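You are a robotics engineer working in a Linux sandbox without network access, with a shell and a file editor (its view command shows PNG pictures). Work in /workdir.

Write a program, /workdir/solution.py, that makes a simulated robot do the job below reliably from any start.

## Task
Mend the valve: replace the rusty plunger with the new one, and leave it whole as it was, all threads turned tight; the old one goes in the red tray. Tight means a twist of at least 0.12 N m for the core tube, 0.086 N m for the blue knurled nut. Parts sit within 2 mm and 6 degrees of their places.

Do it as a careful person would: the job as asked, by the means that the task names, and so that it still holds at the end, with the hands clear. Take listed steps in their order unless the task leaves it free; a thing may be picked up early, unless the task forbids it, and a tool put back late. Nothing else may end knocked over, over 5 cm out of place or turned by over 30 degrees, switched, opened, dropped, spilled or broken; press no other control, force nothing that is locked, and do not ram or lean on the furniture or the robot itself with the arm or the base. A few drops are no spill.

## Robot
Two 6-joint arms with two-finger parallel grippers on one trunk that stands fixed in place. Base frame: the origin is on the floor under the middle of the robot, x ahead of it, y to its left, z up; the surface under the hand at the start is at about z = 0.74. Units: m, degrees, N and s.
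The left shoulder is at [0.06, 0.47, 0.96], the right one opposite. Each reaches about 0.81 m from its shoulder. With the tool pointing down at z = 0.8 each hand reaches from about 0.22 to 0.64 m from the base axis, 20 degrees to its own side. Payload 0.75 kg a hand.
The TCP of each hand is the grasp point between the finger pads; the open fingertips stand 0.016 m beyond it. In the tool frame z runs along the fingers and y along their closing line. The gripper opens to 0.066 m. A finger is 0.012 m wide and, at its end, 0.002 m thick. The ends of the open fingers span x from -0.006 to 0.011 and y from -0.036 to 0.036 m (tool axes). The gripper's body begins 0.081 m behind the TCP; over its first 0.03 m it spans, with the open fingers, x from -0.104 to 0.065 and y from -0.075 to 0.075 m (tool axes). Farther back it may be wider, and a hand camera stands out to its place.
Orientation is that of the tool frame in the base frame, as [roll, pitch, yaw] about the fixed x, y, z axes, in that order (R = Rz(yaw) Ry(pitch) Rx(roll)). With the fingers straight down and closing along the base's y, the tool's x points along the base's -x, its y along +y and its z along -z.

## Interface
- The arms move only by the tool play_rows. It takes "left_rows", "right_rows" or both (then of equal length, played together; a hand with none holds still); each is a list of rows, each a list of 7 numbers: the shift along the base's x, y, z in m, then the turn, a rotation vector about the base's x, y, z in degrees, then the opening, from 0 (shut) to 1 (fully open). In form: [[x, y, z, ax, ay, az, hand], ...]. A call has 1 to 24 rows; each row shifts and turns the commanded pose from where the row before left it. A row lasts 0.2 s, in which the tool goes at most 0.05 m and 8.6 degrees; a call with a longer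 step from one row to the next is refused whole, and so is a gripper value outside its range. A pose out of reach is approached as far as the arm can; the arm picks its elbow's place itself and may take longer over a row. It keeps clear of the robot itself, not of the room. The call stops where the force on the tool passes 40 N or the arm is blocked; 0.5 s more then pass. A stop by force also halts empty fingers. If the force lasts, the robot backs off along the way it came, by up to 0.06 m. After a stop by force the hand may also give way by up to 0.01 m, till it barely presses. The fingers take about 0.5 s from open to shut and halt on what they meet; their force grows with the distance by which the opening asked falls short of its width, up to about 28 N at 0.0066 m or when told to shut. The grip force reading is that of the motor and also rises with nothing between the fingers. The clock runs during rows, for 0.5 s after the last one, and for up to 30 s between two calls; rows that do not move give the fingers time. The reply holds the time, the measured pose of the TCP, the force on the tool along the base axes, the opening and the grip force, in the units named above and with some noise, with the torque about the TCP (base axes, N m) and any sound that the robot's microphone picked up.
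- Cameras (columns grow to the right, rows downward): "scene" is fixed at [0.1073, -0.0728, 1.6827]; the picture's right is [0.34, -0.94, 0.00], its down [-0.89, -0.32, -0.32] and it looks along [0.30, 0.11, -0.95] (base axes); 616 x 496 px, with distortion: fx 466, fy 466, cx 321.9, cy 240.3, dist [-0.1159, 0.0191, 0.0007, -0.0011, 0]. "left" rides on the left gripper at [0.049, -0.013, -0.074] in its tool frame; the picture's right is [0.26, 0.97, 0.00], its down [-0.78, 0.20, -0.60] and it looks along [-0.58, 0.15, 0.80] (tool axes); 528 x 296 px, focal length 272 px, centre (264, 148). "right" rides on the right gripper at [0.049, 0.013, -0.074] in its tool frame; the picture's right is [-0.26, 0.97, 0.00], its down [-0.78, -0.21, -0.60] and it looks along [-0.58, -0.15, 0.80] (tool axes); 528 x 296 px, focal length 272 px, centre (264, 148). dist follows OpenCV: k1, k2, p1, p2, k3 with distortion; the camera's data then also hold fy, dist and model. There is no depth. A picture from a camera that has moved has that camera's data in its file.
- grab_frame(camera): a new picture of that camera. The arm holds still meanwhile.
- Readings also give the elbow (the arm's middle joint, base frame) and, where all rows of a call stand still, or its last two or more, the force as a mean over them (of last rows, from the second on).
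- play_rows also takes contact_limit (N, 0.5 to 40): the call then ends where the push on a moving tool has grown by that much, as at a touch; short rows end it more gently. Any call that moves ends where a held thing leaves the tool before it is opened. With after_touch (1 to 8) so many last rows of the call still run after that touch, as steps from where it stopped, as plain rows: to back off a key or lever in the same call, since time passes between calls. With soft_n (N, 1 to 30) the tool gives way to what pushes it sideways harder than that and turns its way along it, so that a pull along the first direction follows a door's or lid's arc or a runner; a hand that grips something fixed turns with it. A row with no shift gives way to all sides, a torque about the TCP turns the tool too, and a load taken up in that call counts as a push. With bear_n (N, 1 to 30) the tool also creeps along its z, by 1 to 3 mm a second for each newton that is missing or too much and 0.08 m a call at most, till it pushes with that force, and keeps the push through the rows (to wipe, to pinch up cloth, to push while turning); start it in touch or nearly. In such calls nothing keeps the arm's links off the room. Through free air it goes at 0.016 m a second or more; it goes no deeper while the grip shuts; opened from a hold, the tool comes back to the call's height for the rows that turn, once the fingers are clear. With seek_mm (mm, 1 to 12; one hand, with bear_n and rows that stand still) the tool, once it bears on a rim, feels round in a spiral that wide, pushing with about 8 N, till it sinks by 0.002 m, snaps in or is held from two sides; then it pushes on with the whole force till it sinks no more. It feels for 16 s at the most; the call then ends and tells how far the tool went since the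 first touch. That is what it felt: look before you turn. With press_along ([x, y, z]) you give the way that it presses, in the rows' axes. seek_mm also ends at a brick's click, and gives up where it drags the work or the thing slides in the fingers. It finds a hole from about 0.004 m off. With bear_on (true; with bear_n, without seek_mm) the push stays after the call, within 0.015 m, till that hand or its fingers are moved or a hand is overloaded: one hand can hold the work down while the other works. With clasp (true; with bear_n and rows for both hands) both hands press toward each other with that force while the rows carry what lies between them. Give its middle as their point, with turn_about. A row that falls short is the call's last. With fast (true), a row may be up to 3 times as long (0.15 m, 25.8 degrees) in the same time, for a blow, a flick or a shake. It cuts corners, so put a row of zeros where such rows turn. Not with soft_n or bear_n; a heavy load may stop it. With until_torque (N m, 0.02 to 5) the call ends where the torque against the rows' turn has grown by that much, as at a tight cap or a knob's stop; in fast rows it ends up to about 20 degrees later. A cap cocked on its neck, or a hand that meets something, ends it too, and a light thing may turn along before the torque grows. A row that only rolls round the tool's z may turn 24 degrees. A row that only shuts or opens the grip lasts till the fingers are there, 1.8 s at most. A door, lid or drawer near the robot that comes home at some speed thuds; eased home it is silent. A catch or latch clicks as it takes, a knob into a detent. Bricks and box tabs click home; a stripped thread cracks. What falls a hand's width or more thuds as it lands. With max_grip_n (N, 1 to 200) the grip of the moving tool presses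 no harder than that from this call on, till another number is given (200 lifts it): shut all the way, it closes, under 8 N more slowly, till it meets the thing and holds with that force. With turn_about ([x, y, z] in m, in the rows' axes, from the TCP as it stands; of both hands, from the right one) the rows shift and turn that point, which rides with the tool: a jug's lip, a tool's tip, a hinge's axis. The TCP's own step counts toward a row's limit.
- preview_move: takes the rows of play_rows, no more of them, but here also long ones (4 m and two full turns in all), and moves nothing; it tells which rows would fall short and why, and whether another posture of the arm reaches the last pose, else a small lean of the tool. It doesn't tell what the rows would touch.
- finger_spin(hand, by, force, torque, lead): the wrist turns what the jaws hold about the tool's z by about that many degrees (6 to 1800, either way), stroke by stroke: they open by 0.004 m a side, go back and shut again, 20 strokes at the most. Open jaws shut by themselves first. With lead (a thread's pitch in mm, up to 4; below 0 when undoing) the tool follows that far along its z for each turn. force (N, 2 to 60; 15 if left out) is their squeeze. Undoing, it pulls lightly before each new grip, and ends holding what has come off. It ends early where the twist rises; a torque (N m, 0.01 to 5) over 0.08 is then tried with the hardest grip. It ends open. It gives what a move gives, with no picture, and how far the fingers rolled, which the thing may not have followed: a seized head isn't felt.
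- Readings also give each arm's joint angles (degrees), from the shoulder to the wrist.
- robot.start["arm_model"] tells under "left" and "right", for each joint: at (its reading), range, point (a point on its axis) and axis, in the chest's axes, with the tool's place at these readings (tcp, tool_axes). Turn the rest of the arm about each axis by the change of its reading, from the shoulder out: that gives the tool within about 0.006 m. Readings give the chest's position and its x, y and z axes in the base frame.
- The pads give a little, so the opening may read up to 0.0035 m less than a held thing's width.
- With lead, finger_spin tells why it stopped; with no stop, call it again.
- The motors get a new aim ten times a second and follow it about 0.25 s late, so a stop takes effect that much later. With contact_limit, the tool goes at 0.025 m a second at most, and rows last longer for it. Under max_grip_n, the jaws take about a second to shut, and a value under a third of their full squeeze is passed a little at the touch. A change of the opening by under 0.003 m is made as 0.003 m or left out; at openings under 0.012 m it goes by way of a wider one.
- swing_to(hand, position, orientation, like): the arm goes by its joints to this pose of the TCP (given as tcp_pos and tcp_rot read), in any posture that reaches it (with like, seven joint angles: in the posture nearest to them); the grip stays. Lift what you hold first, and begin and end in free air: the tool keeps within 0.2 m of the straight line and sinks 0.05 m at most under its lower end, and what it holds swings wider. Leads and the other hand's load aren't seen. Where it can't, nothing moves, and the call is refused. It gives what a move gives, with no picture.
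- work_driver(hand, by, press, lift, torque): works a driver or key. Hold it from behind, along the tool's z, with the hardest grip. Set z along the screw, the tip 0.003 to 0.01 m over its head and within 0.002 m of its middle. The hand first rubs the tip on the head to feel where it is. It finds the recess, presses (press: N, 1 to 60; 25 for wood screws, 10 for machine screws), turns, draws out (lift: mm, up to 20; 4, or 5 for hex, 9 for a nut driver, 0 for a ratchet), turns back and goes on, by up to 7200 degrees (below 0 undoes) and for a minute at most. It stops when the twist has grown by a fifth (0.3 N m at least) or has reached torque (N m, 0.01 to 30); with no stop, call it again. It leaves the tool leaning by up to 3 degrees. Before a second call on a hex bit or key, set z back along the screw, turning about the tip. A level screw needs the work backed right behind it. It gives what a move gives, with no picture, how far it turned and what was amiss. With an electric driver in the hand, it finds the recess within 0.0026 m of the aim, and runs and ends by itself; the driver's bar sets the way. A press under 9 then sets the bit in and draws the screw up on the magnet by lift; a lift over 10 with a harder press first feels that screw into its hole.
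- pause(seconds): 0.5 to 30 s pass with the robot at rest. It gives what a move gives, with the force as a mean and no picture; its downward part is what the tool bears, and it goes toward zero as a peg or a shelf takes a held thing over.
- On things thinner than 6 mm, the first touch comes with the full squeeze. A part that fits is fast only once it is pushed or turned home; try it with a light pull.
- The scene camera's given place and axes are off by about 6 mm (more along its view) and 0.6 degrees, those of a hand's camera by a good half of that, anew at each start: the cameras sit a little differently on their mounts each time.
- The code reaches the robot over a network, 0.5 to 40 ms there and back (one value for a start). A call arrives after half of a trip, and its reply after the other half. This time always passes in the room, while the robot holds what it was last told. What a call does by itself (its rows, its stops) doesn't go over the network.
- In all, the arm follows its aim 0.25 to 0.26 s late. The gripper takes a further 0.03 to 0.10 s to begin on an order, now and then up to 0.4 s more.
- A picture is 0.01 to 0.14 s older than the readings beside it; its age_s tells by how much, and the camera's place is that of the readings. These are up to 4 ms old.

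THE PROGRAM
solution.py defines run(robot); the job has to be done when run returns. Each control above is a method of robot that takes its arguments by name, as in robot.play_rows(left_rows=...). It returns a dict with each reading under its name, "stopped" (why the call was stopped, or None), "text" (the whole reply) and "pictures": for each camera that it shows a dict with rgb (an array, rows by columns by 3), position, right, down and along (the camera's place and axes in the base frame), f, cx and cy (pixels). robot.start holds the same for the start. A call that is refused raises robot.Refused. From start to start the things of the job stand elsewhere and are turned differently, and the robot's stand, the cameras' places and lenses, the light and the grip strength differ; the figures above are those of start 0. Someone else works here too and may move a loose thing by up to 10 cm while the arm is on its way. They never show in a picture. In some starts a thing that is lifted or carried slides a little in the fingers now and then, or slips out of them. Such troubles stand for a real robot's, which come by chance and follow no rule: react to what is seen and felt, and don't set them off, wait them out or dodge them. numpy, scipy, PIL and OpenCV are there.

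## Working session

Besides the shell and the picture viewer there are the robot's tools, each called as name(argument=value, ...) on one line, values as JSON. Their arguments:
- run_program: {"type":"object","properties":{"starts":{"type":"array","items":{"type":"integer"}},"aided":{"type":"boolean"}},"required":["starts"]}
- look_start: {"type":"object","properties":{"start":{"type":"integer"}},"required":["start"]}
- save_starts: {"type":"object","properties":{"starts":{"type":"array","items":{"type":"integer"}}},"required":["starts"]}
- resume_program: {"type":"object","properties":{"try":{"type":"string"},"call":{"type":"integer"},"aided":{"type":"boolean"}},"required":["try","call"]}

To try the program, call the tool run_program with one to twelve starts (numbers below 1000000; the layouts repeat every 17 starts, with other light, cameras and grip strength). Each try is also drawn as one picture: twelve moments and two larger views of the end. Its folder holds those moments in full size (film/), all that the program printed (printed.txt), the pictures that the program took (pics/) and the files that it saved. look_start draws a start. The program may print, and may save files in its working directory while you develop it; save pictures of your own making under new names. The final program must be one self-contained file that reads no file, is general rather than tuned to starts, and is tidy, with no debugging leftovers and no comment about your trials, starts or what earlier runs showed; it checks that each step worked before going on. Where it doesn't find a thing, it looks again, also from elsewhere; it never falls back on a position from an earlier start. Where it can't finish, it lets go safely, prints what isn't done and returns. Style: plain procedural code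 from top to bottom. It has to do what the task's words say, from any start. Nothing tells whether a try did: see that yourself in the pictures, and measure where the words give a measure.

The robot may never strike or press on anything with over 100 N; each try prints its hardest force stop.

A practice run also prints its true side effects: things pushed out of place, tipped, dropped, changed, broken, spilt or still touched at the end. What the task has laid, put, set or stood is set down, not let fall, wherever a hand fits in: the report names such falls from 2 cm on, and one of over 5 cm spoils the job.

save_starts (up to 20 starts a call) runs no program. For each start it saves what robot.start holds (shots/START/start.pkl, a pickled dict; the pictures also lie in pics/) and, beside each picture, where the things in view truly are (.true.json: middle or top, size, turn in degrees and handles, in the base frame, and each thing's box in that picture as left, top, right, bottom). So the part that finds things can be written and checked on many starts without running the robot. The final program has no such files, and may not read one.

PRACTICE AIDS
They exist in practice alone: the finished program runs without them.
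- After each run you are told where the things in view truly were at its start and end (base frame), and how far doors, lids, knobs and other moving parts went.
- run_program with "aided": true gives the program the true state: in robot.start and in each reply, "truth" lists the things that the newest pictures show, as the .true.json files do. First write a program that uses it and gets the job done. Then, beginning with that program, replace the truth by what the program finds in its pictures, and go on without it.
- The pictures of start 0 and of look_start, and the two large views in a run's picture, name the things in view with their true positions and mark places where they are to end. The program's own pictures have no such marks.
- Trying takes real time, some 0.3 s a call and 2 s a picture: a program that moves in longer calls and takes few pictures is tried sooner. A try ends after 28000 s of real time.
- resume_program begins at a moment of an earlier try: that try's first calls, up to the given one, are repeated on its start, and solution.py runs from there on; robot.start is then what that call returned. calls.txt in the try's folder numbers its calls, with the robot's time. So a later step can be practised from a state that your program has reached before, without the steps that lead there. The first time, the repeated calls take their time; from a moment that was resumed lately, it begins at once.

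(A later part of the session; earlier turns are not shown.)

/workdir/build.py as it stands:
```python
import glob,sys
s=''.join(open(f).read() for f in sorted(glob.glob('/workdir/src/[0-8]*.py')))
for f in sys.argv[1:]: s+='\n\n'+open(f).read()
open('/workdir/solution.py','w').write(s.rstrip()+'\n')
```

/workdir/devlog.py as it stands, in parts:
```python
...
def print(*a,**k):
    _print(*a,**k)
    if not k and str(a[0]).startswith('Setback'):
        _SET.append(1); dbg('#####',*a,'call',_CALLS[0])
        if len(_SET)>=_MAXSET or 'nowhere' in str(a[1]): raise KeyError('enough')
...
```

run_program(starts=[300,301,302,303,304,305,306,307,308,309,310,311])

```text
start 300: the program ran to its end; ended at 1901 s after 1276 calls; force stops 0; side effects: none; picture: runs/055_start300/film.png
truly, at the start (base frame, m): new plunger middle [0.456, 0.086, 0.763], turned -62.0 degrees; black coil middle [0.375, 0.051, 0.834], turned -90.0 degrees; core tube middle [0.375, 0.055, 0.83], turned -90.0 degrees; blue knurled nut middle [0.375, 0.055, 0.86], turned -90.0 degrees; reject tray top [0.449, -0.067, 0.744], turned 91.0 degrees; plunger holder middle [0.345, -0.135, 0.75], turned -90.0 degrees; red tray middle [0.449, -0.067, 0.752], turned 91.0 degrees; valve leaflet middle [0.678, -0.028, 0.873], turned -88.0 degrees; red lead middle [0.283, -0.411, 0.745]; blue lead middle [0.313, -0.423, 0.746]
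truly, at the end (base frame, m): black coil middle [0.375, 0.051, 0.834], turned -90.0 degrees; core tube middle [0.375, 0.055, 0.83], turned 14.0 degrees; blue knurled nut middle [0.375, 0.055, 0.86], turned -49.0 degrees; rusty plunger middle [0.448, -0.068, 0.767], turned -120.0 degrees; reject tray top [0.449, -0.067, 0.744], turned 91.0 degrees; red lead middle [0.283, -0.411, 0.745]; blue lead middle [0.313, -0.423, 0.746]; blue plug middle [0.336, -0.473, 0.747], turned -90.0 degrees; red plug middle [0.336, -0.519, 0.747], turned -90.0 degrees; plunger holder middle [0.345, -0.135, 0.75], turned -90.0 degrees; red tray middle [0.449, -0.067, 0.752], turned 91.0 degrees
Setback: the coil is not where it was
Setback: the fingers missed the coil
Setback: the fingers missed the coil
Setback: the fingers missed the coil
The valve is mended.

start 301: the program ran to its end; ended at 1488 s after 1091 calls; force stops 0; side effects: none; picture: runs/055_start301/film.png
truly, at the start (base frame, m): new plunger middle [0.358, 0.293, 0.747], turned -89.0 degrees; black coil middle [0.425, 0.251, 0.834], turned -90.0 degrees; core tube middle [0.425, 0.255, 0.83], turned -90.0 degrees; blue knurled nut middle [0.425, 0.255, 0.86], turned -90.0 degrees; reject tray top [0.491, 0.087, 0.744], turned 96.0 degrees; plunger holder middle [0.395, 0.065, 0.75], turned -90.0 degrees; red tray middle [0.491, 0.087, 0.752], turned 96.0 degrees; red lead middle [0.333, -0.211, 0.745]; blue lead middle [0.363, -0.223, 0.746]; blue plug middle [0.386, -0.273, 0.747], turned -90.0 degrees; red plug middle [0.386, -0.319, 0.747], turned -90.0 degrees
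truly, at the end (base frame, m): black coil middle [0.425, 0.252, 0.834], turned -87.0 degrees; core tube middle [0.425, 0.255, 0.83], turned 27.0 degrees; blue knurled nut middle [0.425, 0.255, 0.86], turned -52.0 degrees; rusty plunger middle [0.489, 0.087, 0.767], turned 152.0 degrees; reject tray top [0.491, 0.087, 0.744], turned 96.0 degrees; red plug middle [0.386, -0.319, 0.747], turned -90.0 degrees; blue plug middle [0.386, -0.273, 0.747], turned -90.0 degrees; blue lead middle [0.363, -0.223, 0.746]; red lead middle [0.333, -0.211, 0.745]
The valve is mended.

start 302: the program ran to its end; ended at 1321 s after 996 calls; force stops 0; side effects: none; picture: runs/055_start302/film.png
truly, at the start (base frame, m): new plunger middle [0.365, 0.025, 0.763], turned 104.0 degrees; black coil middle [0.375, 0.151, 0.834], turned -90.0 degrees; core tube middle [0.375, 0.155, 0.83], turned -90.0 degrees; blue knurled nut middle [0.375, 0.155, 0.86], turned -90.0 degrees; reject tray top [0.471, 0.11, 0.744], turned 64.0 degrees; plunger holder middle [0.345, -0.035, 0.75], turned -90.0 degrees; red tray middle [0.471, 0.11, 0.752], turned 64.0 degrees; red lead middle [0.283, -0.311, 0.745]; blue lead middle [0.313, -0.323, 0.746]; valve leaflet middle [0.705, 0.075, 0.873], turned -91.0 degrees; blue plug middle [0.336, -0.373, 0.747], turned -90.0 degrees
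truly, at the end (base frame, m): black coil middle [0.375, 0.151, 0.834], turned -87.0 degrees; core tube middle [0.375, 0.155, 0.83], turned 31.0 degrees; blue knurled nut middle [0.375, 0.155, 0.86], turned -32.0 degrees; rusty plunger middle [0.473, 0.111, 0.767], turned -90.0 degrees; reject tray top [0.471, 0.11, 0.744], turned 64.0 degrees; blue lead middle [0.313, -0.323, 0.746]; red lead middle [0.283, -0.311, 0.745]; blue plug middle [0.336, -0.373, 0.747], turned -90.0 degrees; red plug middle [0.336, -0.419, 0.747], turned -90.0 degrees; plunger holder middle [0.345, -0.035, 0.75], turned -90.0 degrees
The valve is mended.

start 303: the program ran to its end; ended at 1635 s after 1128 calls; force stops 0; side effects: none; picture: runs/055_start303/film.png
truly, at the start (base frame, m): new plunger middle [0.465, 0.023, 0.763], turned -151.0 degrees; black coil middle [0.375, 0.151, 0.834], turned -90.0 degrees; core tube middle [0.375, 0.155, 0.83], turned -90.0 degrees; blue knurled nut middle [0.375, 0.155, 0.86], turned -90.0 degrees; reject tray top [0.381, -0.124, 0.744], turned -176.0 degrees; plunger holder middle [0.345, -0.035, 0.75], turned -90.0 degrees; red tray middle [0.381, -0.124, 0.752], turned -176.0 degrees; valve leaflet middle [0.611, 0.123, 0.873], turned -96.0 degrees; red lead middle [0.283, -0.311, 0.745]; blue lead middle [0.313, -0.323, 0.746]; blue plug middle [0.336, -0.373, 0.747], turned -90.0 degrees; red plug middle [0.336, -0.419, 0.747], turned -90.0 degrees
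truly, at the end (base frame, m): black coil middle [0.375, 0.151, 0.834], turned -88.0 degrees; core tube middle [0.375, 0.155, 0.83], turned 176.0 degrees; blue knurled nut middle [0.375, 0.155, 0.86], turned -95.0 degrees; rusty plunger middle [0.382, -0.126, 0.767], turned -150.0 degrees; reject tray top [0.381, -0.124, 0.744], turned -176.0 degrees; blue lead middle [0.313, -0.323, 0.746]; red lead middle [0.283, -0.311, 0.745]; blue plug middle [0.336, -0.373, 0.747], turned -90.0 degrees; red plug middle [0.336, -0.419, 0.747], turned -90.0 degrees; red tray middle [0.381, -0.124, 0.752], turned -176.0 degrees; plunger holder middle [0.345, -0.035, 0.75], turned -90.0 degrees
Setback: stopped in row 4 (left hand): the held thing left the tool; the commanded pose is now the measured one
Setback: the core tube is not where it was
The valve is mended.

start 304: the program ran to its end; ended at 1444 s after 1065 calls; force stops 0; side effects: none; picture: runs/055_start304/film.png
truly, at the start (base frame, m): new plunger middle [0.283, -0.074, 0.763], turned 60.0 degrees; black coil middle [0.375, 0.151, 0.834], turned -90.0 degrees; core tube middle [0.375, 0.155, 0.83], turned -90.0 degrees; blue knurled nut middle [0.375, 0.155, 0.86], turned -90.0 degrees; reject tray top [0.465, -0.035, 0.744], turned -90.0 degrees; plunger holder middle [0.345, -0.035, 0.75], turned -90.0 degrees; red tray middle [0.465, -0.035, 0.752], turned -90.0 degrees; red lead middle [0.283, -0.311, 0.745]; blue lead middle [0.313, -0.323, 0.746]; valve leaflet middle [0.675, 0.1, 0.873], turned -77.0 degrees; blue plug middle [0.336, -0.373, 0.747], turned -90.0 degrees
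truly, at the end (base frame, m): black coil middle [0.375, 0.151, 0.834], turned -90.0 degrees; core tube middle [0.375, 0.155, 0.83], turned 25.0 degrees; blue knurled nut middle [0.375, 0.155, 0.86], turned -81.0 degrees; rusty plunger middle [0.468, -0.036, 0.767], turned -120.0 degrees; reject tray top [0.465, -0.035, 0.744], turned -90.0 degrees; blue lead middle [0.313, -0.323, 0.746]; red lead middle [0.283, -0.311, 0.745]; blue plug middle [0.336, -0.373, 0.747], turned -90.0 degrees; red plug middle [0.336, -0.419, 0.747], turned -90.0 degrees; plunger holder middle [0.345, -0.035, 0.75], turned -90.0 degrees
Setback: the nut is not where it was
The valve is mended.

start 305: the program ran to its end; ended at 1568 s after 1156 calls; force stops 0; side effects: none; picture: runs/055_start305/film.png
truly, at the start (base frame, m): new plunger middle [0.397, 0.223, 0.747], turned -45.0 degrees; black coil middle [0.37, 0.16, 0.834], turned -45.0 degrees; core tube middle [0.368, 0.163, 0.83], turned -45.0 degrees; blue knurled nut middle [0.368, 0.163, 0.86], turned -45.0 degrees; reject tray top [0.51, 0.122, 0.744], turned -93.0 degrees; plunger holder middle [0.481, 0.007, 0.75], turned -45.0 degrees; red tray middle [0.51, 0.122, 0.752], turned -93.0 degrees; valve leaflet middle [0.591, 0.382, 0.873], turned -42.0 degrees
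truly, at the end (base frame, m): black coil middle [0.37, 0.16, 0.834], turned -44.0 degrees; core tube middle [0.368, 0.163, 0.83], turned 93.0 degrees; blue knurled nut middle [0.368, 0.163, 0.86], turned 9.0 degrees; rusty plunger middle [0.51, 0.122, 0.767], turned -45.0 degrees; reject tray top [0.51, 0.122, 0.744], turned -94.0 degrees; valve leaflet middle [0.591, 0.382, 0.873], turned -42.0 degrees
The valve is mended.

start 306: the program ran to its end; ended at 1417 s after 1073 calls; force stops 0; side effects: none; picture: runs/055_start306/film.png
truly, at the start (base frame, m): new plunger middle [0.305, -0.085, 0.763], turned 8.0 degrees; black coil middle [0.425, 0.101, 0.834], turned -90.0 degrees; core tube middle [0.425, 0.105, 0.83], turned -90.0 degrees; blue knurled nut middle [0.425, 0.105, 0.86], turned -90.0 degrees; plunger holder middle [0.395, -0.085, 0.75], turned -90.0 degrees; red lead middle [0.333, -0.361, 0.745]; red tray middle [0.524, 0.091, 0.752], turned 9.0 degrees; blue lead middle [0.363, -0.373, 0.746]; blue plug middle [0.386, -0.423, 0.747], turned -90.0 degrees; valve leaflet middle [0.727, 0.028, 0.873], turned -96.0 degrees
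truly, at the end (base frame, m): black coil middle [0.425, 0.101, 0.834], turned -89.0 degrees; core tube middle [0.425, 0.105, 0.83], turned 14.0 degrees; blue knurled nut middle [0.425, 0.105, 0.86], turned -80.0 degrees; rusty plunger middle [0.525, 0.089, 0.767], turned -88.0 degrees; reject tray top [0.524, 0.091, 0.744], turned 9.0 degrees; red lead middle [0.333, -0.361, 0.745]; blue lead middle [0.363, -0.373, 0.746]; blue plug middle [0.386, -0.423, 0.747], turned -90.0 degrees; red plug middle [0.386, -0.469, 0.747], turned -90.0 degrees; plunger holder middle [0.395, -0.085, 0.75], turned -90.0 degrees
The valve is mended.

start 307: the program ran to its end; ended at 1441 s after 1051 calls; force stops 0; side effects: none; picture: runs/055_start307/film.png
truly, at the start (base frame, m): new plunger middle [0.475, 0.166, 0.763], turned -125.0 degrees; black coil middle [0.375, 0.151, 0.834], turned -90.0 degrees; core tube middle [0.375, 0.155, 0.83], turned -90.0 degrees; blue knurled nut middle [0.375, 0.155, 0.86], turned -90.0 degrees; reject tray top [0.449, 0.016, 0.744], turned -129.0 degrees; plunger holder middle [0.345, -0.035, 0.75], turned -90.0 degrees; red tray middle [0.449, 0.016, 0.752], turned -129.0 degrees; red lead middle [0.283, -0.311, 0.745]; blue lead middle [0.313, -0.323, 0.746]; valve leaflet middle [0.673, 0.138, 0.873], turned -94.0 degrees
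truly, at the end (base frame, m): black coil middle [0.375, 0.151, 0.834], turned -89.0 degrees; core tube middle [0.375, 0.155, 0.83], turned 29.0 degrees; blue knurled nut middle [0.375, 0.155, 0.86], turned -48.0 degrees; rusty plunger middle [0.448, 0.016, 0.767], turned -90.0 degrees; blue lead middle [0.313, -0.323, 0.746]; blue plug middle [0.336, -0.373, 0.747], turned -90.0 degrees; red lead middle [0.283, -0.311, 0.745]; red plug middle [0.336, -0.419, 0.747], turned -90.0 degrees; plunger holder middle [0.345, -0.035, 0.75], turned -90.0 degrees
Setback: the coil is not where it was
The valve is mended.

start 308: the program ran to its end; ended at 1798 s after 1062 calls; force stops 0; side effects: none; picture: runs/055_start308/film.png
truly, at the start (base frame, m): new plunger middle [0.322, -0.046, 0.763], turned 172.0 degrees; black coil middle [0.375, 0.201, 0.834], turned -90.0 degrees; core tube middle [0.375, 0.205, 0.83], turned -90.0 degrees; blue knurled nut middle [0.375, 0.205, 0.86], turned -90.0 degrees; reject tray top [0.448, 0.064, 0.744], turned 149.0 degrees; plunger holder middle [0.345, 0.015, 0.75], turned -90.0 degrees; red tray middle [0.448, 0.064, 0.752], turned 149.0 degrees; red lead middle [0.283, -0.261, 0.745]; blue lead middle [0.313, -0.273, 0.746]; blue plug middle [0.336, -0.323, 0.747], turned -90.0 degrees
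truly, at the end (base frame, m): new plunger middle [0.375, 0.205, 0.805], turned 55.0 degrees; plunger spring middle [0.214, 0.121, 0.748], turned -90.0 degrees; black coil middle [0.512, 0.205, 0.76], turned -30.0 degrees; core tube middle [0.479, 0.291, 0.774], turned -121.0 degrees; blue knurled nut middle [0.374, 0.339, 0.747], turned 177.0 degrees; rusty plunger middle [0.449, 0.061, 0.767], turned -89.0 degrees; reject tray top [0.448, 0.064, 0.744], turned 149.0 degrees; blue plug middle [0.336, -0.323, 0.747], turned -90.0 degrees; red plug middle [0.336, -0.369, 0.747], turned -90.0 degrees; blue lead middle [0.313, -0.273, 0.746]; red lead middle [0.283, -0.261, 0.745]
Setback: stopped in row 4 (left hand): the held thing left the tool; the commanded pose is now the measured one
Setback: the spring is not where it was
Setback: the spring is not where it was
Setback: the spring is not where it was
Setback: the spring is not where it was
Setback: the spring is not where it was
Setback: the spring is not where it was
Setback: the spring is not where it was
Setback: the spring is not where it was
Setback: the spring is not where it was
Setback: the spring is not where it was
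Setback: the spring is not where it was
Setback: the spring is not where it was
Setback: the spring is not where it was
Setback: the spring is not where it was
Setback: the spring is not where it was
Setback: the spring is not where it was
Not done: rebuild the valve with the new plunger

start 309: the program ran to its end; ended at 1331 s after 991 calls; force stops 0; side effects: none; picture: runs/055_start309/film.png
truly, at the start (base frame, m): new plunger middle [0.307, 0.199, 0.763], turned 118.0 degrees; black coil middle [0.375, 0.201, 0.834], turned -90.0 degrees; core tube middle [0.375, 0.205, 0.83], turned -90.0 degrees; blue knurled nut middle [0.375, 0.205, 0.86], turned -90.0 degrees; reject tray top [0.446, 0.058, 0.744], turned 113.0 degrees; plunger holder middle [0.345, 0.015, 0.75], turned -90.0 degrees; red tray middle [0.446, 0.058, 0.752], turned 113.0 degrees; red lead middle [0.283, -0.261, 0.745]; blue lead middle [0.313, -0.273, 0.746]; blue plug middle [0.336, -0.323, 0.747], turned -90.0 degrees
truly, at the end (base frame, m): black coil middle [0.375, 0.201, 0.834], turned -88.0 degrees; core tube middle [0.375, 0.205, 0.83], turned 13.0 degrees; blue knurled nut middle [0.375, 0.205, 0.86], turned -50.0 degrees; rusty plunger middle [0.447, 0.057, 0.767], turned -92.0 degrees; blue plug middle [0.336, -0.323, 0.747], turned -90.0 degrees; red plug middle [0.336, -0.369, 0.747], turned -90.0 degrees; blue lead middle [0.313, -0.273, 0.746]; red lead middle [0.283, -0.261, 0.745]
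The valve is mended.

start 310: the program ran to its end; ended at 1332 s after 990 calls; force stops 0; side effects: none; picture: runs/055_start310/film.png
truly, at the start (base frame, m): new plunger middle [0.396, 0.103, 0.763], turned -76.0 degrees; black coil middle [0.425, 0.201, 0.834], turned -90.0 degrees; core tube middle [0.425, 0.205, 0.83], turned -90.0 degrees; blue knurled nut middle [0.425, 0.205, 0.86], turned -90.0 degrees; reject tray top [0.515, 0.015, 0.744], turned -90.0 degrees; plunger holder middle [0.395, 0.015, 0.75], turned -90.0 degrees; red tray middle [0.515, 0.015, 0.752], turned -90.0 degrees; red lead middle [0.333, -0.261, 0.745]; blue lead middle [0.363, -0.273, 0.746]; blue plug middle [0.386, -0.323, 0.747], turned -90.0 degrees; valve leaflet middle [0.686, 0.196, 0.873], turned -93.0 degrees; red plug middle [0.386, -0.369, 0.747], turned -90.0 degrees
truly, at the end (base frame, m): black coil middle [0.425, 0.202, 0.834], turned -90.0 degrees; core tube middle [0.425, 0.205, 0.83], turned 13.0 degrees; blue knurled nut middle [0.425, 0.205, 0.86], turned -91.0 degrees; rusty plunger middle [0.517, 0.015, 0.767], turned -121.0 degrees; red lead middle [0.333, -0.261, 0.745]; blue plug middle [0.386, -0.323, 0.747], turned -90.0 degrees; blue lead middle [0.363, -0.273, 0.746]; red plug middle [0.386, -0.369, 0.747], turned -90.0 degrees
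The valve is mended.

start 311: the program ran to its end; ended at 1568 s after 1157 calls; force stops 0; side effects: none; picture: runs/055_start311/film.png
truly, at the start (base frame, m): new plunger middle [0.349, 0.132, 0.771], turned 76.0 degrees; black coil middle [0.37, 0.16, 0.834], turned -45.0 degrees; core tube middle [0.368, 0.163, 0.83], turned -45.0 degrees; blue knurled nut middle [0.368, 0.163, 0.86], turned -45.0 degrees; reject tray top [0.53, 0.074, 0.744], turned 128.0 degrees; valve leaflet middle [0.558, 0.388, 0.873], turned -31.0 degrees; plunger holder middle [0.481, 0.007, 0.75], turned -45.0 degrees; red tray middle [0.53, 0.074, 0.752], turned 128.0 degrees
truly, at the end (base frame, m): black coil middle [0.37, 0.16, 0.834], turned -46.0 degrees; core tube middle [0.368, 0.163, 0.83], turned 73.0 degrees; blue knurled nut middle [0.368, 0.163, 0.86], turned -12.0 degrees; rusty plunger middle [0.529, 0.075, 0.767], turned -45.0 degrees; reject tray top [0.53, 0.074, 0.744], turned 128.0 degrees; valve leaflet middle [0.558, 0.388, 0.873], turned -31.0 degrees
Setback: the spring is not where it was
The valve is mended.
```

View /workdir/runs/055_start308/film.png

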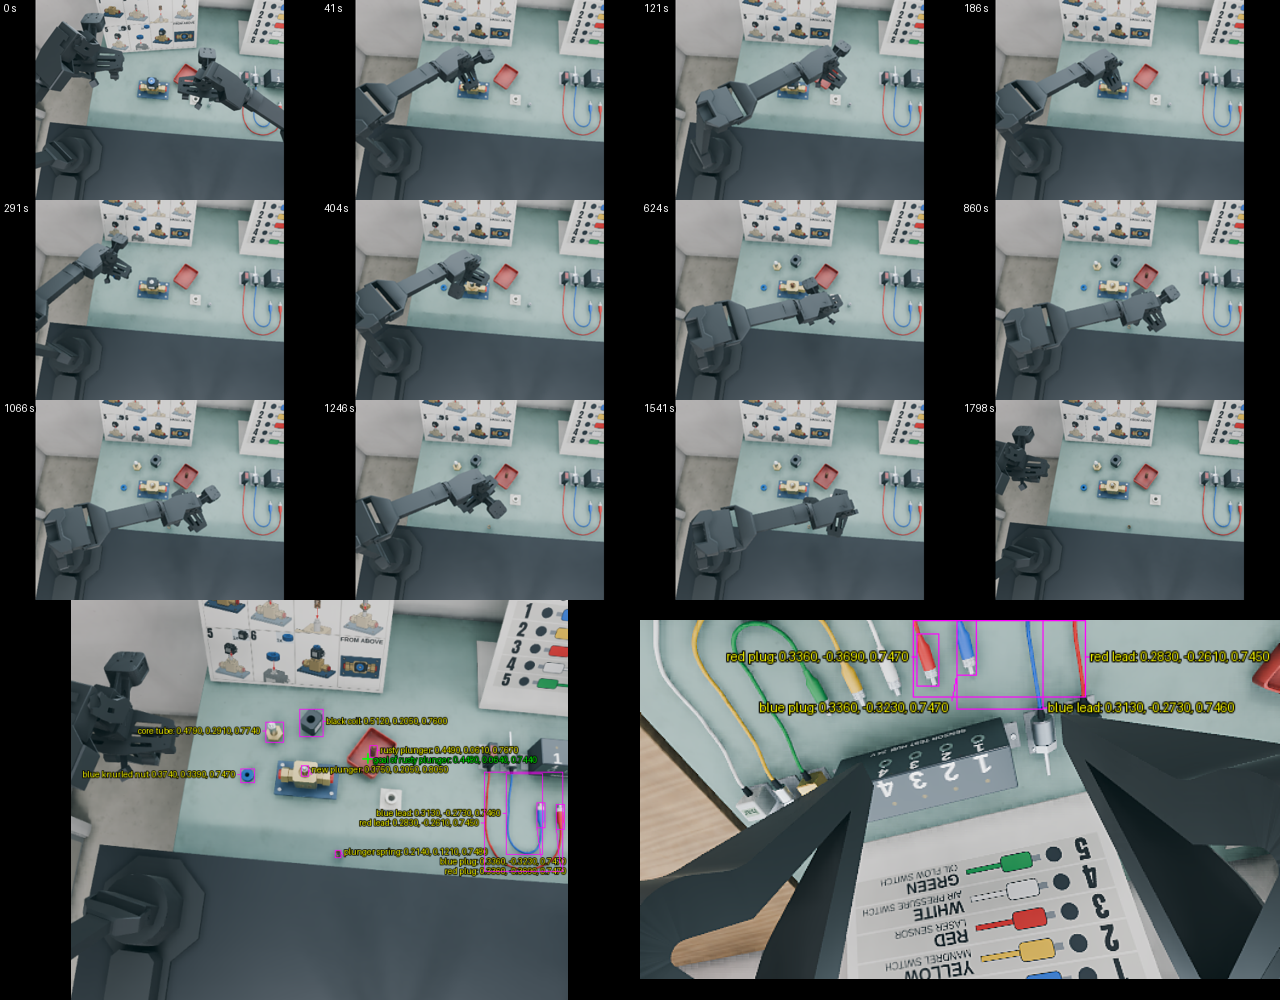

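```bash
cd /workdir; ls runs/055_start308; ls runs/055_start308/pics | wc -l; ls runs/055_start308/pics | tail -5; grep -n -i "left the tool" runs/055_start308/calls.txt | head; tail -30 runs/055_start308/calls.txt | cut -c1-200; cat devlog.py; cat dv.py; cat mkres.py
```

```text
calls.txt
film
film.png
pics
printed.txt
solution.py
394
988_left.png
992_left.json
992_left.png
996_left.json
996_left.png
1033 1745.6 s play_rows
1034 1745.6 s grab_frame
1035 1748.5 s play_rows
1036 1749.7 s play_rows
1037 1749.7 s grab_frame
1038 1756.4 s play_rows
1039 1761.7 s play_rows
1040 1763.4 s play_rows
1041 1764.3 s play_rows
1042 1764.4 s grab_frame
1043 1765.3 s play_rows
1044 1767.0 s play_rows
1045 1767.9 s play_rows
1046 1767.9 s grab_frame
1047 1768.9 s play_rows
1048 1770.6 s play_rows
1049 1771.5 s play_rows
1050 1771.5 s grab_frame
1051 1778.9 s play_rows
1052 1784.2 s play_rows
1053 1785.8 s play_rows
1054 1786.9 s play_rows
1055 1786.9 s grab_frame
1056 1788.2 s play_rows
1057 1789.3 s play_rows
1058 1790.8 s play_rows
1059 1790.8 s grab_frame
1060 1792.9 s play_rows
1061 1794.6 s play_rows
1062 1798.4 s play_rows
import pickle as _pk, os as _os, functools as _ft
np.set_printoptions(suppress=True,precision=1,linewidth=200)
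_LOG=open('dev.txt','w'); _VIEWS=[]; _TRUTH={}; _DEPTH=[0]; _CALLS=[0]; _JOB=[None]; _STACK=[]
def dbg(*a): print('  '*_DEPTH[0]+' '.join(str(x) for x in a),file=_LOG,flush=True)
U6=np.array([1e3]*3+[57.3]*3)
def _job_state():
    job=_JOB[0]; d=dict(vars(job)); d['arm']={a:b for a,b in vars(job.arm).items() if a not in('robot','reply')}
    d['things']=[{a:b for a,b in vars(t).items() if a not in('colour','solids','corners')} for t in job.things]
    d['held']=job.held and job.held.name
    for k in 'nut coil tube spring old new tray holder cells bare into_clutter'.split(): d.pop(k,None)
    return d
def restore(job,d,maps=None):
    for k,v in d.items():
        if k=='arm': vars(job.arm).update(v)
        elif k=='things':
            for t,s in zip(job.things,v): vars(t).update(s)
        elif k=='held': job.held=next((t for t in job.things if t.name==v),None)
        else: setattr(job,k,v)
    if maps: vars(job).update(maps)
_look=look
def look(arm):
    v=_look(arm); _CALLS[0]+=1; d=dict(vars(v)); d['image']=cv2.imencode('.png',d['image'].astype(np.uint8))[1]; d['t']=arm.reply['t']; d['job']=_job_state(); d['stack']=list(_STACK); d['truth']=dict(_TRUTH)
    _os.makedirs('views',exist_ok=True); _pk.dump(d,open(f'views/{len(_VIEWS):03d}.pkl','wb')); dbg('look',len(_VIEWS),'call',_CALLS[0]); _VIEWS.append(1)
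    return v
_drive=drive
def drive(arm,aims,still=1,**o):
    try: return _drive(arm,aims,still,**o)
    finally:
        r=arm.reply; h=arm.hand
        dbg('. ',r['t'],arm.tool[:3,3]*1e3,'tilt',arm.tool[:2,2]*57.3,'q6 %.0f'%(arm.joints[5]/DEG),'F',r[h+'_contact_force'],'Tz',r[h+'_torque'][2],'op',r[h+'_opening'],r[h+'_grip_force'],r['stopped'] or '',extra(r))
_note=note
def note(arm,reply):
    if reply is not getattr(arm,'reply',None) and reply is not arm.robot.start: _CALLS[0]+=1
    _TRUTH.update({t['name']:t for t in reply.get('truth',[])}); return _note(arm,reply)
def extra(r):
    return ' / '.join(l for l in r['text'].split('\n') if not l.startswith(('t:','left_','right_','chest','left joints','right joints','stopped','truth')))[:200]
def _show(x):
    if isinstance(x,np.ndarray) and x.shape==(4,4): return '<%s z%s y%.0f>'%(x[:3,3]*1e3,(x[:3,2]*100).round().astype(int),heading(x[:3,0])/DEG)
    if isinstance(x,(float,np.floating)): return '%.4g'%x
    if isinstance(x,(bool,np.bool_,int,str)) or x is None: return str(x)
    if isinstance(x,tuple): return '('+', '.join(map(_show,x))+')'
    if hasattr(x,'name'): return x.name
    if hasattr(x,'score'): return 'fit %.2f m%.2f n%d %s'%(x.score,getattr(x,'merit',0),x.count,_show(x.pose))
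    if isinstance(x,list) and x and hasattr(x[0],'score'): return ' | '.join(map(_show,x[:3]))
    return ''
def _trace(name,quiet=False):
    f=globals()[name]
    def g(*a,**k):
        head=name+' '+' '.join(s for s in map(_show,a) if s)
        if not quiet: dbg('>',head,'call',_CALLS[0])
        _DEPTH[0]+=1; _STACK.append(name)
        try: r=f(*a,**k)
        except Setback as e: _DEPTH[0]-=1; _STACK.pop(); dbg('!',name,e); raise
        _DEPTH[0]-=1; _STACK.pop()
        if quiet: dbg('=',head,'->',_show(r))
        elif r is not None: dbg('<',name,_show(r))
        return r
    globals()[name]=g
for _n in 'survey strip discard rebuild free_hand study_valve hunt recognise examine in_valve on_valve under_tube take park put_down insert shift fetch grasp square_coil slacken refit true_up_coil unscrew tighten start_thread grip_thread stroke_in lower draw_up'.split(): _trace(_n)
for _n in 'spot_valve leads perch convincing best_hold comes_off shut_on is_clear settle'.split(): _trace(_n,True)
_fit=fit
def fit(*a,**k):
    r=_fit(*a,**k); _fit.last=r; return r
_check_hold=check_hold
def check_hold(job,view):
    h=job.hold; r=_check_hold(job,view); dbg('= hold',job.held.name,r,_show(job.hold),'chg',step_between(h,job.hold)*U6); return r
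_valve_in=valve_in
def valve_in(job,view):
    r=_valve_in(job,view); dbg('= valve %.2f n%d'%(_fit.last.score,_fit.last.count),step_between(job.valve,_fit.last.pose)*U6); return r
_new_job=new_job
def new_job(robot):
    _JOB[0]=_new_job(robot); return _JOB[0]
_map=map_table
def map_table(job,views):
    _map(job,views); _pk.dump(dict(cells=job.cells,bare=job.bare,into_clutter=job.into_clutter),open('maps.pkl','wb'))
_match=match
def match(*a,**k):
    r=_match(*a,**k)
    if _STACK and _STACK[-1] in('in_valve','grip_thread','study_valve'): dbg('= match',_show(r))
    return r
_SET=[]; _print=print; _MAXSET=6
def print(*a,**k):
    _print(*a,**k)
    if not k and str(a[0]).startswith('Setback'):
        _SET.append(1); dbg('#####',*a,'call',_CALLS[0])
        if len(_SET)>=_MAXSET or 'nowhere' in str(a[1]): raise KeyError('enough')
_run=run
def run(robot):
    try: _run(robot)
    except KeyError as e:
        if 'enough' not in str(e): raise
    _pk.dump(_TRUTH,open('truth.pkl','wb'))
import glob, pickle, sys, numpy as np, cv2
from PIL import Image
exec(compile(''.join(open(f).read() for f in sorted(glob.glob('/workdir/src/[0-8]*.py'))),'lib','exec'))
np.set_printoptions(suppress=True,precision=2,linewidth=200)
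def draw(view,items,scale=3,crop=None,color=(255,255,0),auto=None):
    v=cv2.resize(np.clip(view.image,0,255).astype(np.uint8),None,fx=scale,fy=scale,interpolation=cv2.INTER_CUBIC); allp=[]
    for solids,frame in items:
        _,px,_=visible_edges(view,solids,frame,3); allp.append(px)
        for p in px: cv2.circle(v,(int((p[0]+.5)*scale),int((p[1]+.5)*scale)),1 if scale>2.5 else 0,color,-1)
    if auto:
        c=np.concatenate(allp); c=(c.min(0)+c.max(0))/2 if len(c) else np.array([264,148]); 
        v=np.pad(v,((auto[1],auto[1]),(auto[0],auto[0]),(0,0))); x=int(c[0]*scale+auto[0]/2); y=int(c[1]*scale+auto[1]/2); v=v[y:y+auto[1],x:x+auto[0]]
    if crop: v=v[int(crop[1]*scale):int(crop[3]*scale),int(crop[0]*scale):int(crop[2]*scale)]
    return np.ascontiguousarray(v[::-1,::-1])
def tile(T,cols=3,out='/workdir/v/a.png'):
    T=list(T)
    while len(T)%cols: T.append(np.zeros_like(T[0]))
    Image.fromarray(np.vstack([np.hstack(T[i:i+cols]) for i in range(0,len(T),cols)])).save(out)
def tune(make,params,cases,steps=(1,0.5,0.25,0.12),refit=None,keys=None):
    """coordinate search on shape params; cases: list of [view,frame]"""
    def score(p):
        S=make(**p); t=0;n=0
        for view,frame in cases:
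            _,px,nn=visible_edges(view,S,frame)
            if len(px)<2: continue
            o,s=edge_peaks(view,px,nn,3); t+=((s*np.exp(-0.5*(o/1.0)**2)).max(1)-0.35).sum(); n+=len(px)
        return t
    p=dict(params); best=score(p)
    for st in steps:
        for k in (keys or p):
            for sg in (1,-1):
                while True:
                    q=dict(p); q[k]+=sg*st; s=score(q)
                    if s>best: best,p=s,q
                    else: break
        if refit: refit(make(**p)); best=score(p)
    return {k:round(v,2) for k,v in p.items()}
def lv(run,k):
    d=pickle.load(open(f'/workdir/runs/{run}/views/{k:03d}.pkl','rb')); d['image']=d['image'].astype(np.float32); return SimpleNamespace(**d)
U6=np.array([1e3]*3+[57.3]*3)
def runs(pat): return sorted(glob.glob(f'/workdir/runs/{pat}'))
def load(run):
    d,k=pickle.load(open(f'{run}/a.pkl','rb')); arm=SimpleNamespace(**d); V=[]
    for f in sorted(glob.glob(f'{run}/views/*.pkl')):
        x=pickle.load(open(f,'rb')); x['image']=x['image'].astype(np.float32); x['maps']=None; V.append(SimpleNamespace(**x))
    return arm,V,k
def replace(arm,v):
    v.tool=true_tool(arm,v.joints,v.read,arm.errors); v.camera=v.tool@arm.mount; v.blockers=moved(fingers(v.opening),v.tool); return v
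exec(compile(''.join(open('/workdir/devlog.py').read().split('def restore')[1].split('_look=look')[0].join(['def restore',''])),'dl','exec'))
def getview(run,k):
    run=run if run.startswith('/') else runs(run+'*')[0]
    d=pickle.load(open(f'{run}/views/{k:03d}.pkl','rb')); d['image']=cv2.imdecode(d['image'],1).astype(np.float32); d['maps']=d['colours']=d['glint']=None
    global new_arm; keep=new_arm; new_arm=lambda r,h:SimpleNamespace(); job=new_job(None); new_arm=keep
    import os
    restore(job,d.pop('job'),pickle.load(open(f'{run}/maps.pkl','rb')) if os.path.exists(f'{run}/maps.pkl') else None)
    job.snags=getattr(job,'snags',[])
    return job,placed(job.arm,SimpleNamespace(**d))
def allviews(run):
    run=run if run.startswith('/') else runs(run+'*')[0]
    for k in range(len(glob.glob(f'{run}/views/*.pkl'))): yield (k,*getview(run,k))
def localview(job,v): return SimpleNamespace(**{**vars(v),'camera':job.arm.mount,'blockers':moved(fingers(v.opening),pose())})
"""mkres.py RUN VIEW body.py [extras]: solution.py that restores the job as it was at a view, then runs body(job)."""
import sys,glob,pickle,base64,zlib,subprocess,re
run=glob.glob(f'/workdir/runs/{sys.argv[1]}*')[0]; k=int(sys.argv[2])
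d=pickle.load(open(f'{run}/views/{k:03d}.pkl','rb')); blob=base64.b64encode(zlib.compress(pickle.dumps((d['job'],pickle.load(open(f'{run}/maps.pkl','rb')))))).decode()
open('/workdir/v/res.py','w').write(f'''
import base64,zlib
_BLOB="{blob}"
_new_arm=new_arm
def _restored(robot):
    global new_arm
    new_arm=lambda r,h:SimpleNamespace(robot=r); job=new_job(robot); new_arm=_new_arm
    restore(job,*_pk.loads(zlib.decompress(base64.b64decode(_BLOB)))); job.arm.reply=robot.start; drive(job.arm,[]); return job
def finish(job,first=0):
    steps=[("strip",strip,10),("discard",discard,8),("rebuild",rebuild,16)][first:]
    while steps and persevere(job,*steps[0][1:]): steps.pop(0)
    persevere(job,withdraw,3); print("left: %s"%steps)
def _run(robot): body(_restored(robot))
''')
subprocess.run(['python','build.py','devlog.py','v/res.py',*sys.argv[3:]])
print(run.split('/')[-1],re.search(rf'look {k} call (\d+)',open(f'{run}/dev.txt').read()).group(1),d['stack'])
```

```bash
cd /workdir; cat > t78.py <<'E'
import sys,glob,json,numpy as np,cv2
from PIL import Image
run=glob.glob(f'/workdir/runs/{sys.argv[1]}')[0]; a,b=int(sys.argv[2]),int(sys.argv[3]); step=int(sys.argv[4]) if len(sys.argv)>4 else 1
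fs=sorted((int(f.split('/')[-1].split('_')[0]),f) for f in glob.glob(run+'/pics/*left.png'))
fs=[x for x in fs if a<=x[0]<=b][::step][:20]
T=[]
for k,f in fs:
    im=np.ascontiguousarray(np.array(Image.open(f).convert('RGB'))[::-1,::-1]); im=cv2.resize(im,None,fx=.75,fy=.75,interpolation=cv2.INTER_AREA)
    cv2.putText(im,str(k),(3,14),0,.5,(255,255,0),1); T.append(im)
while len(T)%4: T.append(np.zeros_like(T[0]))
Image.fromarray(np.vstack([np.hstack(T[i:i+4]) for i in range(0,len(T),4)])).save('v/a.png'); print([k for k,_ in fs])
E
grep grab runs/055_start308/calls.txt | awk '{printf "%s:%s ",$1,$2}'; echo; python t78.py 055_start308 560 760
```

```text
3:5.5 5:9.3 8:14.2 10:19.4 13:23.7 16:26.5 19:30.9 22:34.8 26:43.7 30:48.7 33:55.2 38:66.1 41:70.0 44:73.8 47:77.7 50:81.6 53:85.8 57:126.9 61:133.6 65:140.0 80:176.0 90:192.2 98:205.6 106:219.4 114:233.3 122:247.1 136:267.2 149:289.9 169:312.6 176:323.2 181:330.2 215:369.9 231:387.8 253:416.2 262:432.2 272:448.2 284:467.6 310:505.9 329:527.1 334:534.9 339:542.9 356:563.9 366:578.6 369:584.7 372:590.2 375:594.3 379:607.0 383:613.2 387:619.3 393:634.5 413:656.5 430:675.2 438:687.8 443:692.2 462:717.8 464:719.1 488:748.5 491:755.1 496:760.3 501:769.6 504:775.5 507:780.8 509:783.8 514:798.5 518:802.3 522:806.1 527:821.7 532:826.8 538:837.8 541:843.9 544:849.2 547:853.3 552:868.1 556:871.7 560:875.6 565:890.2 570:895.2 576:906.4 579:912.5 582:917.8 585:921.9 590:936.5 594:940.3 598:943.9 603:958.9 608:963.9 614:975.1 617:981.2 620:986.6 623:990.8 628:1005.4 632:1009.2 636:1012.8 641:1027.0 646:1032.0 652:1043.0 655:1049.2 658:1054.6 661:1058.7 666:1073.6 670:1077.2 674:1081.0 679:1096.3 684:1101.3 690:1112.7 693:1119.0 696:1124.6 699:1128.9 704:1143.8 708:1147.4 712:1151.0 717:1166.3 722:1171.3 728:1182.7 731:1188.8 734:1194.3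 737:1198.2 742:1212.9 746:1216.5 750:1220.1 755:1234.7 758:1237.5 764:1248.8 767:1254.9 770:1260.3 773:1264.4 778:1279.2 782:1282.8 786:1286.3 791:1301.6 796:1306.6 802:1318.3 805:1324.4 808:1329.9 811:1333.9 816:1348.8 820:1352.3 824:1356.0 829:1371.7 834:1376.8 840:1388.2 843:1394.3 846:1399.8 848:1402.5 853:1417.4 857:1421.0 861:1424.8 866:1440.5 871:1445.6 877:1457.0 880:1463.2 883:1468.7 886:1472.4 891:1487.2 895:1491.0 899:1494.6 904:1510.1 909:1515.1 915:1526.6 918:1532.7 921:1538.1 924:1542.2 929:1556.8 933:1560.6 937:1564.2 942:1578.8 947:1583.8 953:1595.1 956:1601.2 959:1606.7 962:1610.5 967:1625.3 971:1629.1 975:1632.7 980:1648.9 985:1653.9 991:1665.3 994:1671.6 997:1676.9 999:1679.8 1004:1694.5 1008:1698.3 1012:1701.9 1017:1717.5 1022:1722.6 1028:1734.0 1031:1740.1 1034:1745.6 1037:1749.7 1042:1764.4 1046:1767.9 1050:1771.5 1055:1786.9 1059:1790.8 
[560, 564, 568, 574, 579, 585, 588, 591, 594, 600, 604, 608, 613, 618, 625, 628, 631, 634, 639, 643]
```

View /workdir/v/a.png

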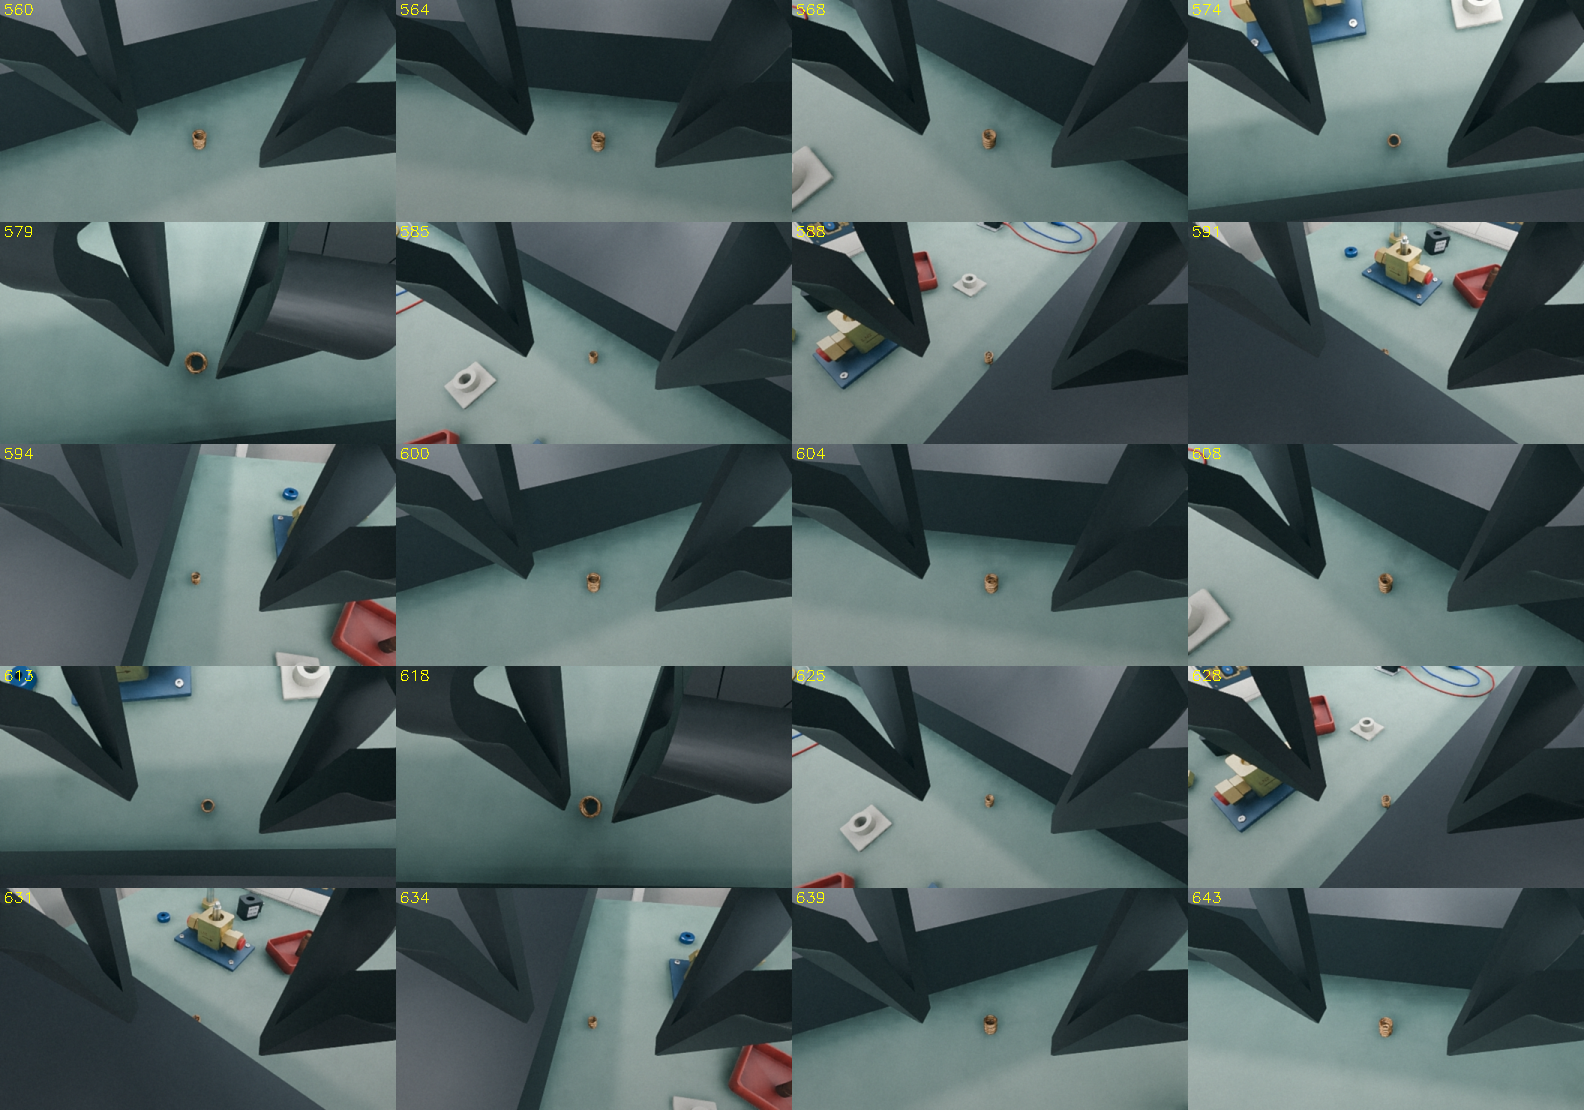

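```bash
cd /workdir; python build.py devlog.py; cat sb.sh lg.sh
```

```text
#!/bin/bash
# sb.sh run [context]: what led to each setback
./lg.sh $1 '> survey' 5000 | grep -v -e '^ *!' -e '> take' -e '> fetch' -e '> refit' -e '> free_hand' -e '> rebuild' | grep -B${2:-7} "#####" | sed 's/^ *//; s/; the commanded pose is now the measured one//'
#!/bin/bash
# lg.sh run [from-pattern] [lines]
f=/workdir/runs/$1/dev.txt
sed -n "/${2:-survey}/,\$p" $f | grep -v '^ *\. ' | grep -v -e 'look ' -e settle -e '> lower' -e '= valve' -e '< grip_thread' -e 'shut_on.*True'| head -${3:-60} | cut -c1-150
```

run_program(starts=[308,300], aided=true)

```text
start 308: the program ran to its end; ended at 1361 s after 1021 calls; force stops 0; side effects: none; picture: runs/056_start308/film.png
truly, at the start (base frame, m): new plunger middle [0.322, -0.046, 0.763], turned 172.0 degrees; black coil middle [0.375, 0.201, 0.834], turned -90.0 degrees; core tube middle [0.375, 0.205, 0.83], turned -90.0 degrees; blue knurled nut middle [0.375, 0.205, 0.86], turned -90.0 degrees; reject tray top [0.448, 0.064, 0.744], turned 149.0 degrees; plunger holder middle [0.345, 0.015, 0.75], turned -90.0 degrees; red tray middle [0.448, 0.064, 0.752], turned 149.0 degrees; red lead middle [0.283, -0.261, 0.745]; blue lead middle [0.313, -0.273, 0.746]; blue plug middle [0.336, -0.323, 0.747], turned -90.0 degrees
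truly, at the end (base frame, m): black coil middle [0.375, 0.202, 0.834], turned -89.0 degrees; core tube middle [0.375, 0.205, 0.83], turned 30.0 degrees; blue knurled nut middle [0.375, 0.205, 0.86], turned -70.0 degrees; rusty plunger middle [0.449, 0.062, 0.767], turned -88.0 degrees; reject tray top [0.448, 0.064, 0.744], turned 149.0 degrees; blue plug middle [0.336, -0.323, 0.747], turned -90.0 degrees; red plug middle [0.336, -0.369, 0.747], turned -90.0 degrees; blue lead middle [0.313, -0.273, 0.746]; red lead middle [0.283, -0.261, 0.745]
The valve is mended.

start 300: the program ran to its end; ended at 1411 s after 1059 calls; force stops 0; side effects: none; picture: runs/056_start300/film.png
truly, at the start (base frame, m): new plunger middle [0.456, 0.086, 0.763], turned -62.0 degrees; black coil middle [0.375, 0.051, 0.834], turned -90.0 degrees; core tube middle [0.375, 0.055, 0.83], turned -90.0 degrees; blue knurled nut middle [0.375, 0.055, 0.86], turned -90.0 degrees; reject tray top [0.449, -0.067, 0.744], turned 91.0 degrees; plunger holder middle [0.345, -0.135, 0.75], turned -90.0 degrees; red tray middle [0.449, -0.067, 0.752], turned 91.0 degrees; valve leaflet middle [0.678, -0.028, 0.873], turned -88.0 degrees; red lead middle [0.283, -0.411, 0.745]; blue lead middle [0.313, -0.423, 0.746]
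truly, at the end (base frame, m): black coil middle [0.375, 0.052, 0.834], turned -88.0 degrees; core tube middle [0.375, 0.055, 0.83], turned 14.0 degrees; blue knurled nut middle [0.375, 0.055, 0.86], turned -32.0 degrees; rusty plunger middle [0.449, -0.068, 0.767], turned -116.0 degrees; reject tray top [0.449, -0.067, 0.744], turned 91.0 degrees; red lead middle [0.283, -0.411, 0.745]; blue lead middle [0.313, -0.423, 0.746]; blue plug middle [0.336, -0.473, 0.747], turned -90.0 degrees; red plug middle [0.336, -0.519, 0.747], turned -90.0 degrees; plunger holder middle [0.345, -0.135, 0.75], turned -90.0 degrees; red tray middle [0.449, -0.067, 0.752], turned 91.0 degrees
The valve is mended.
```

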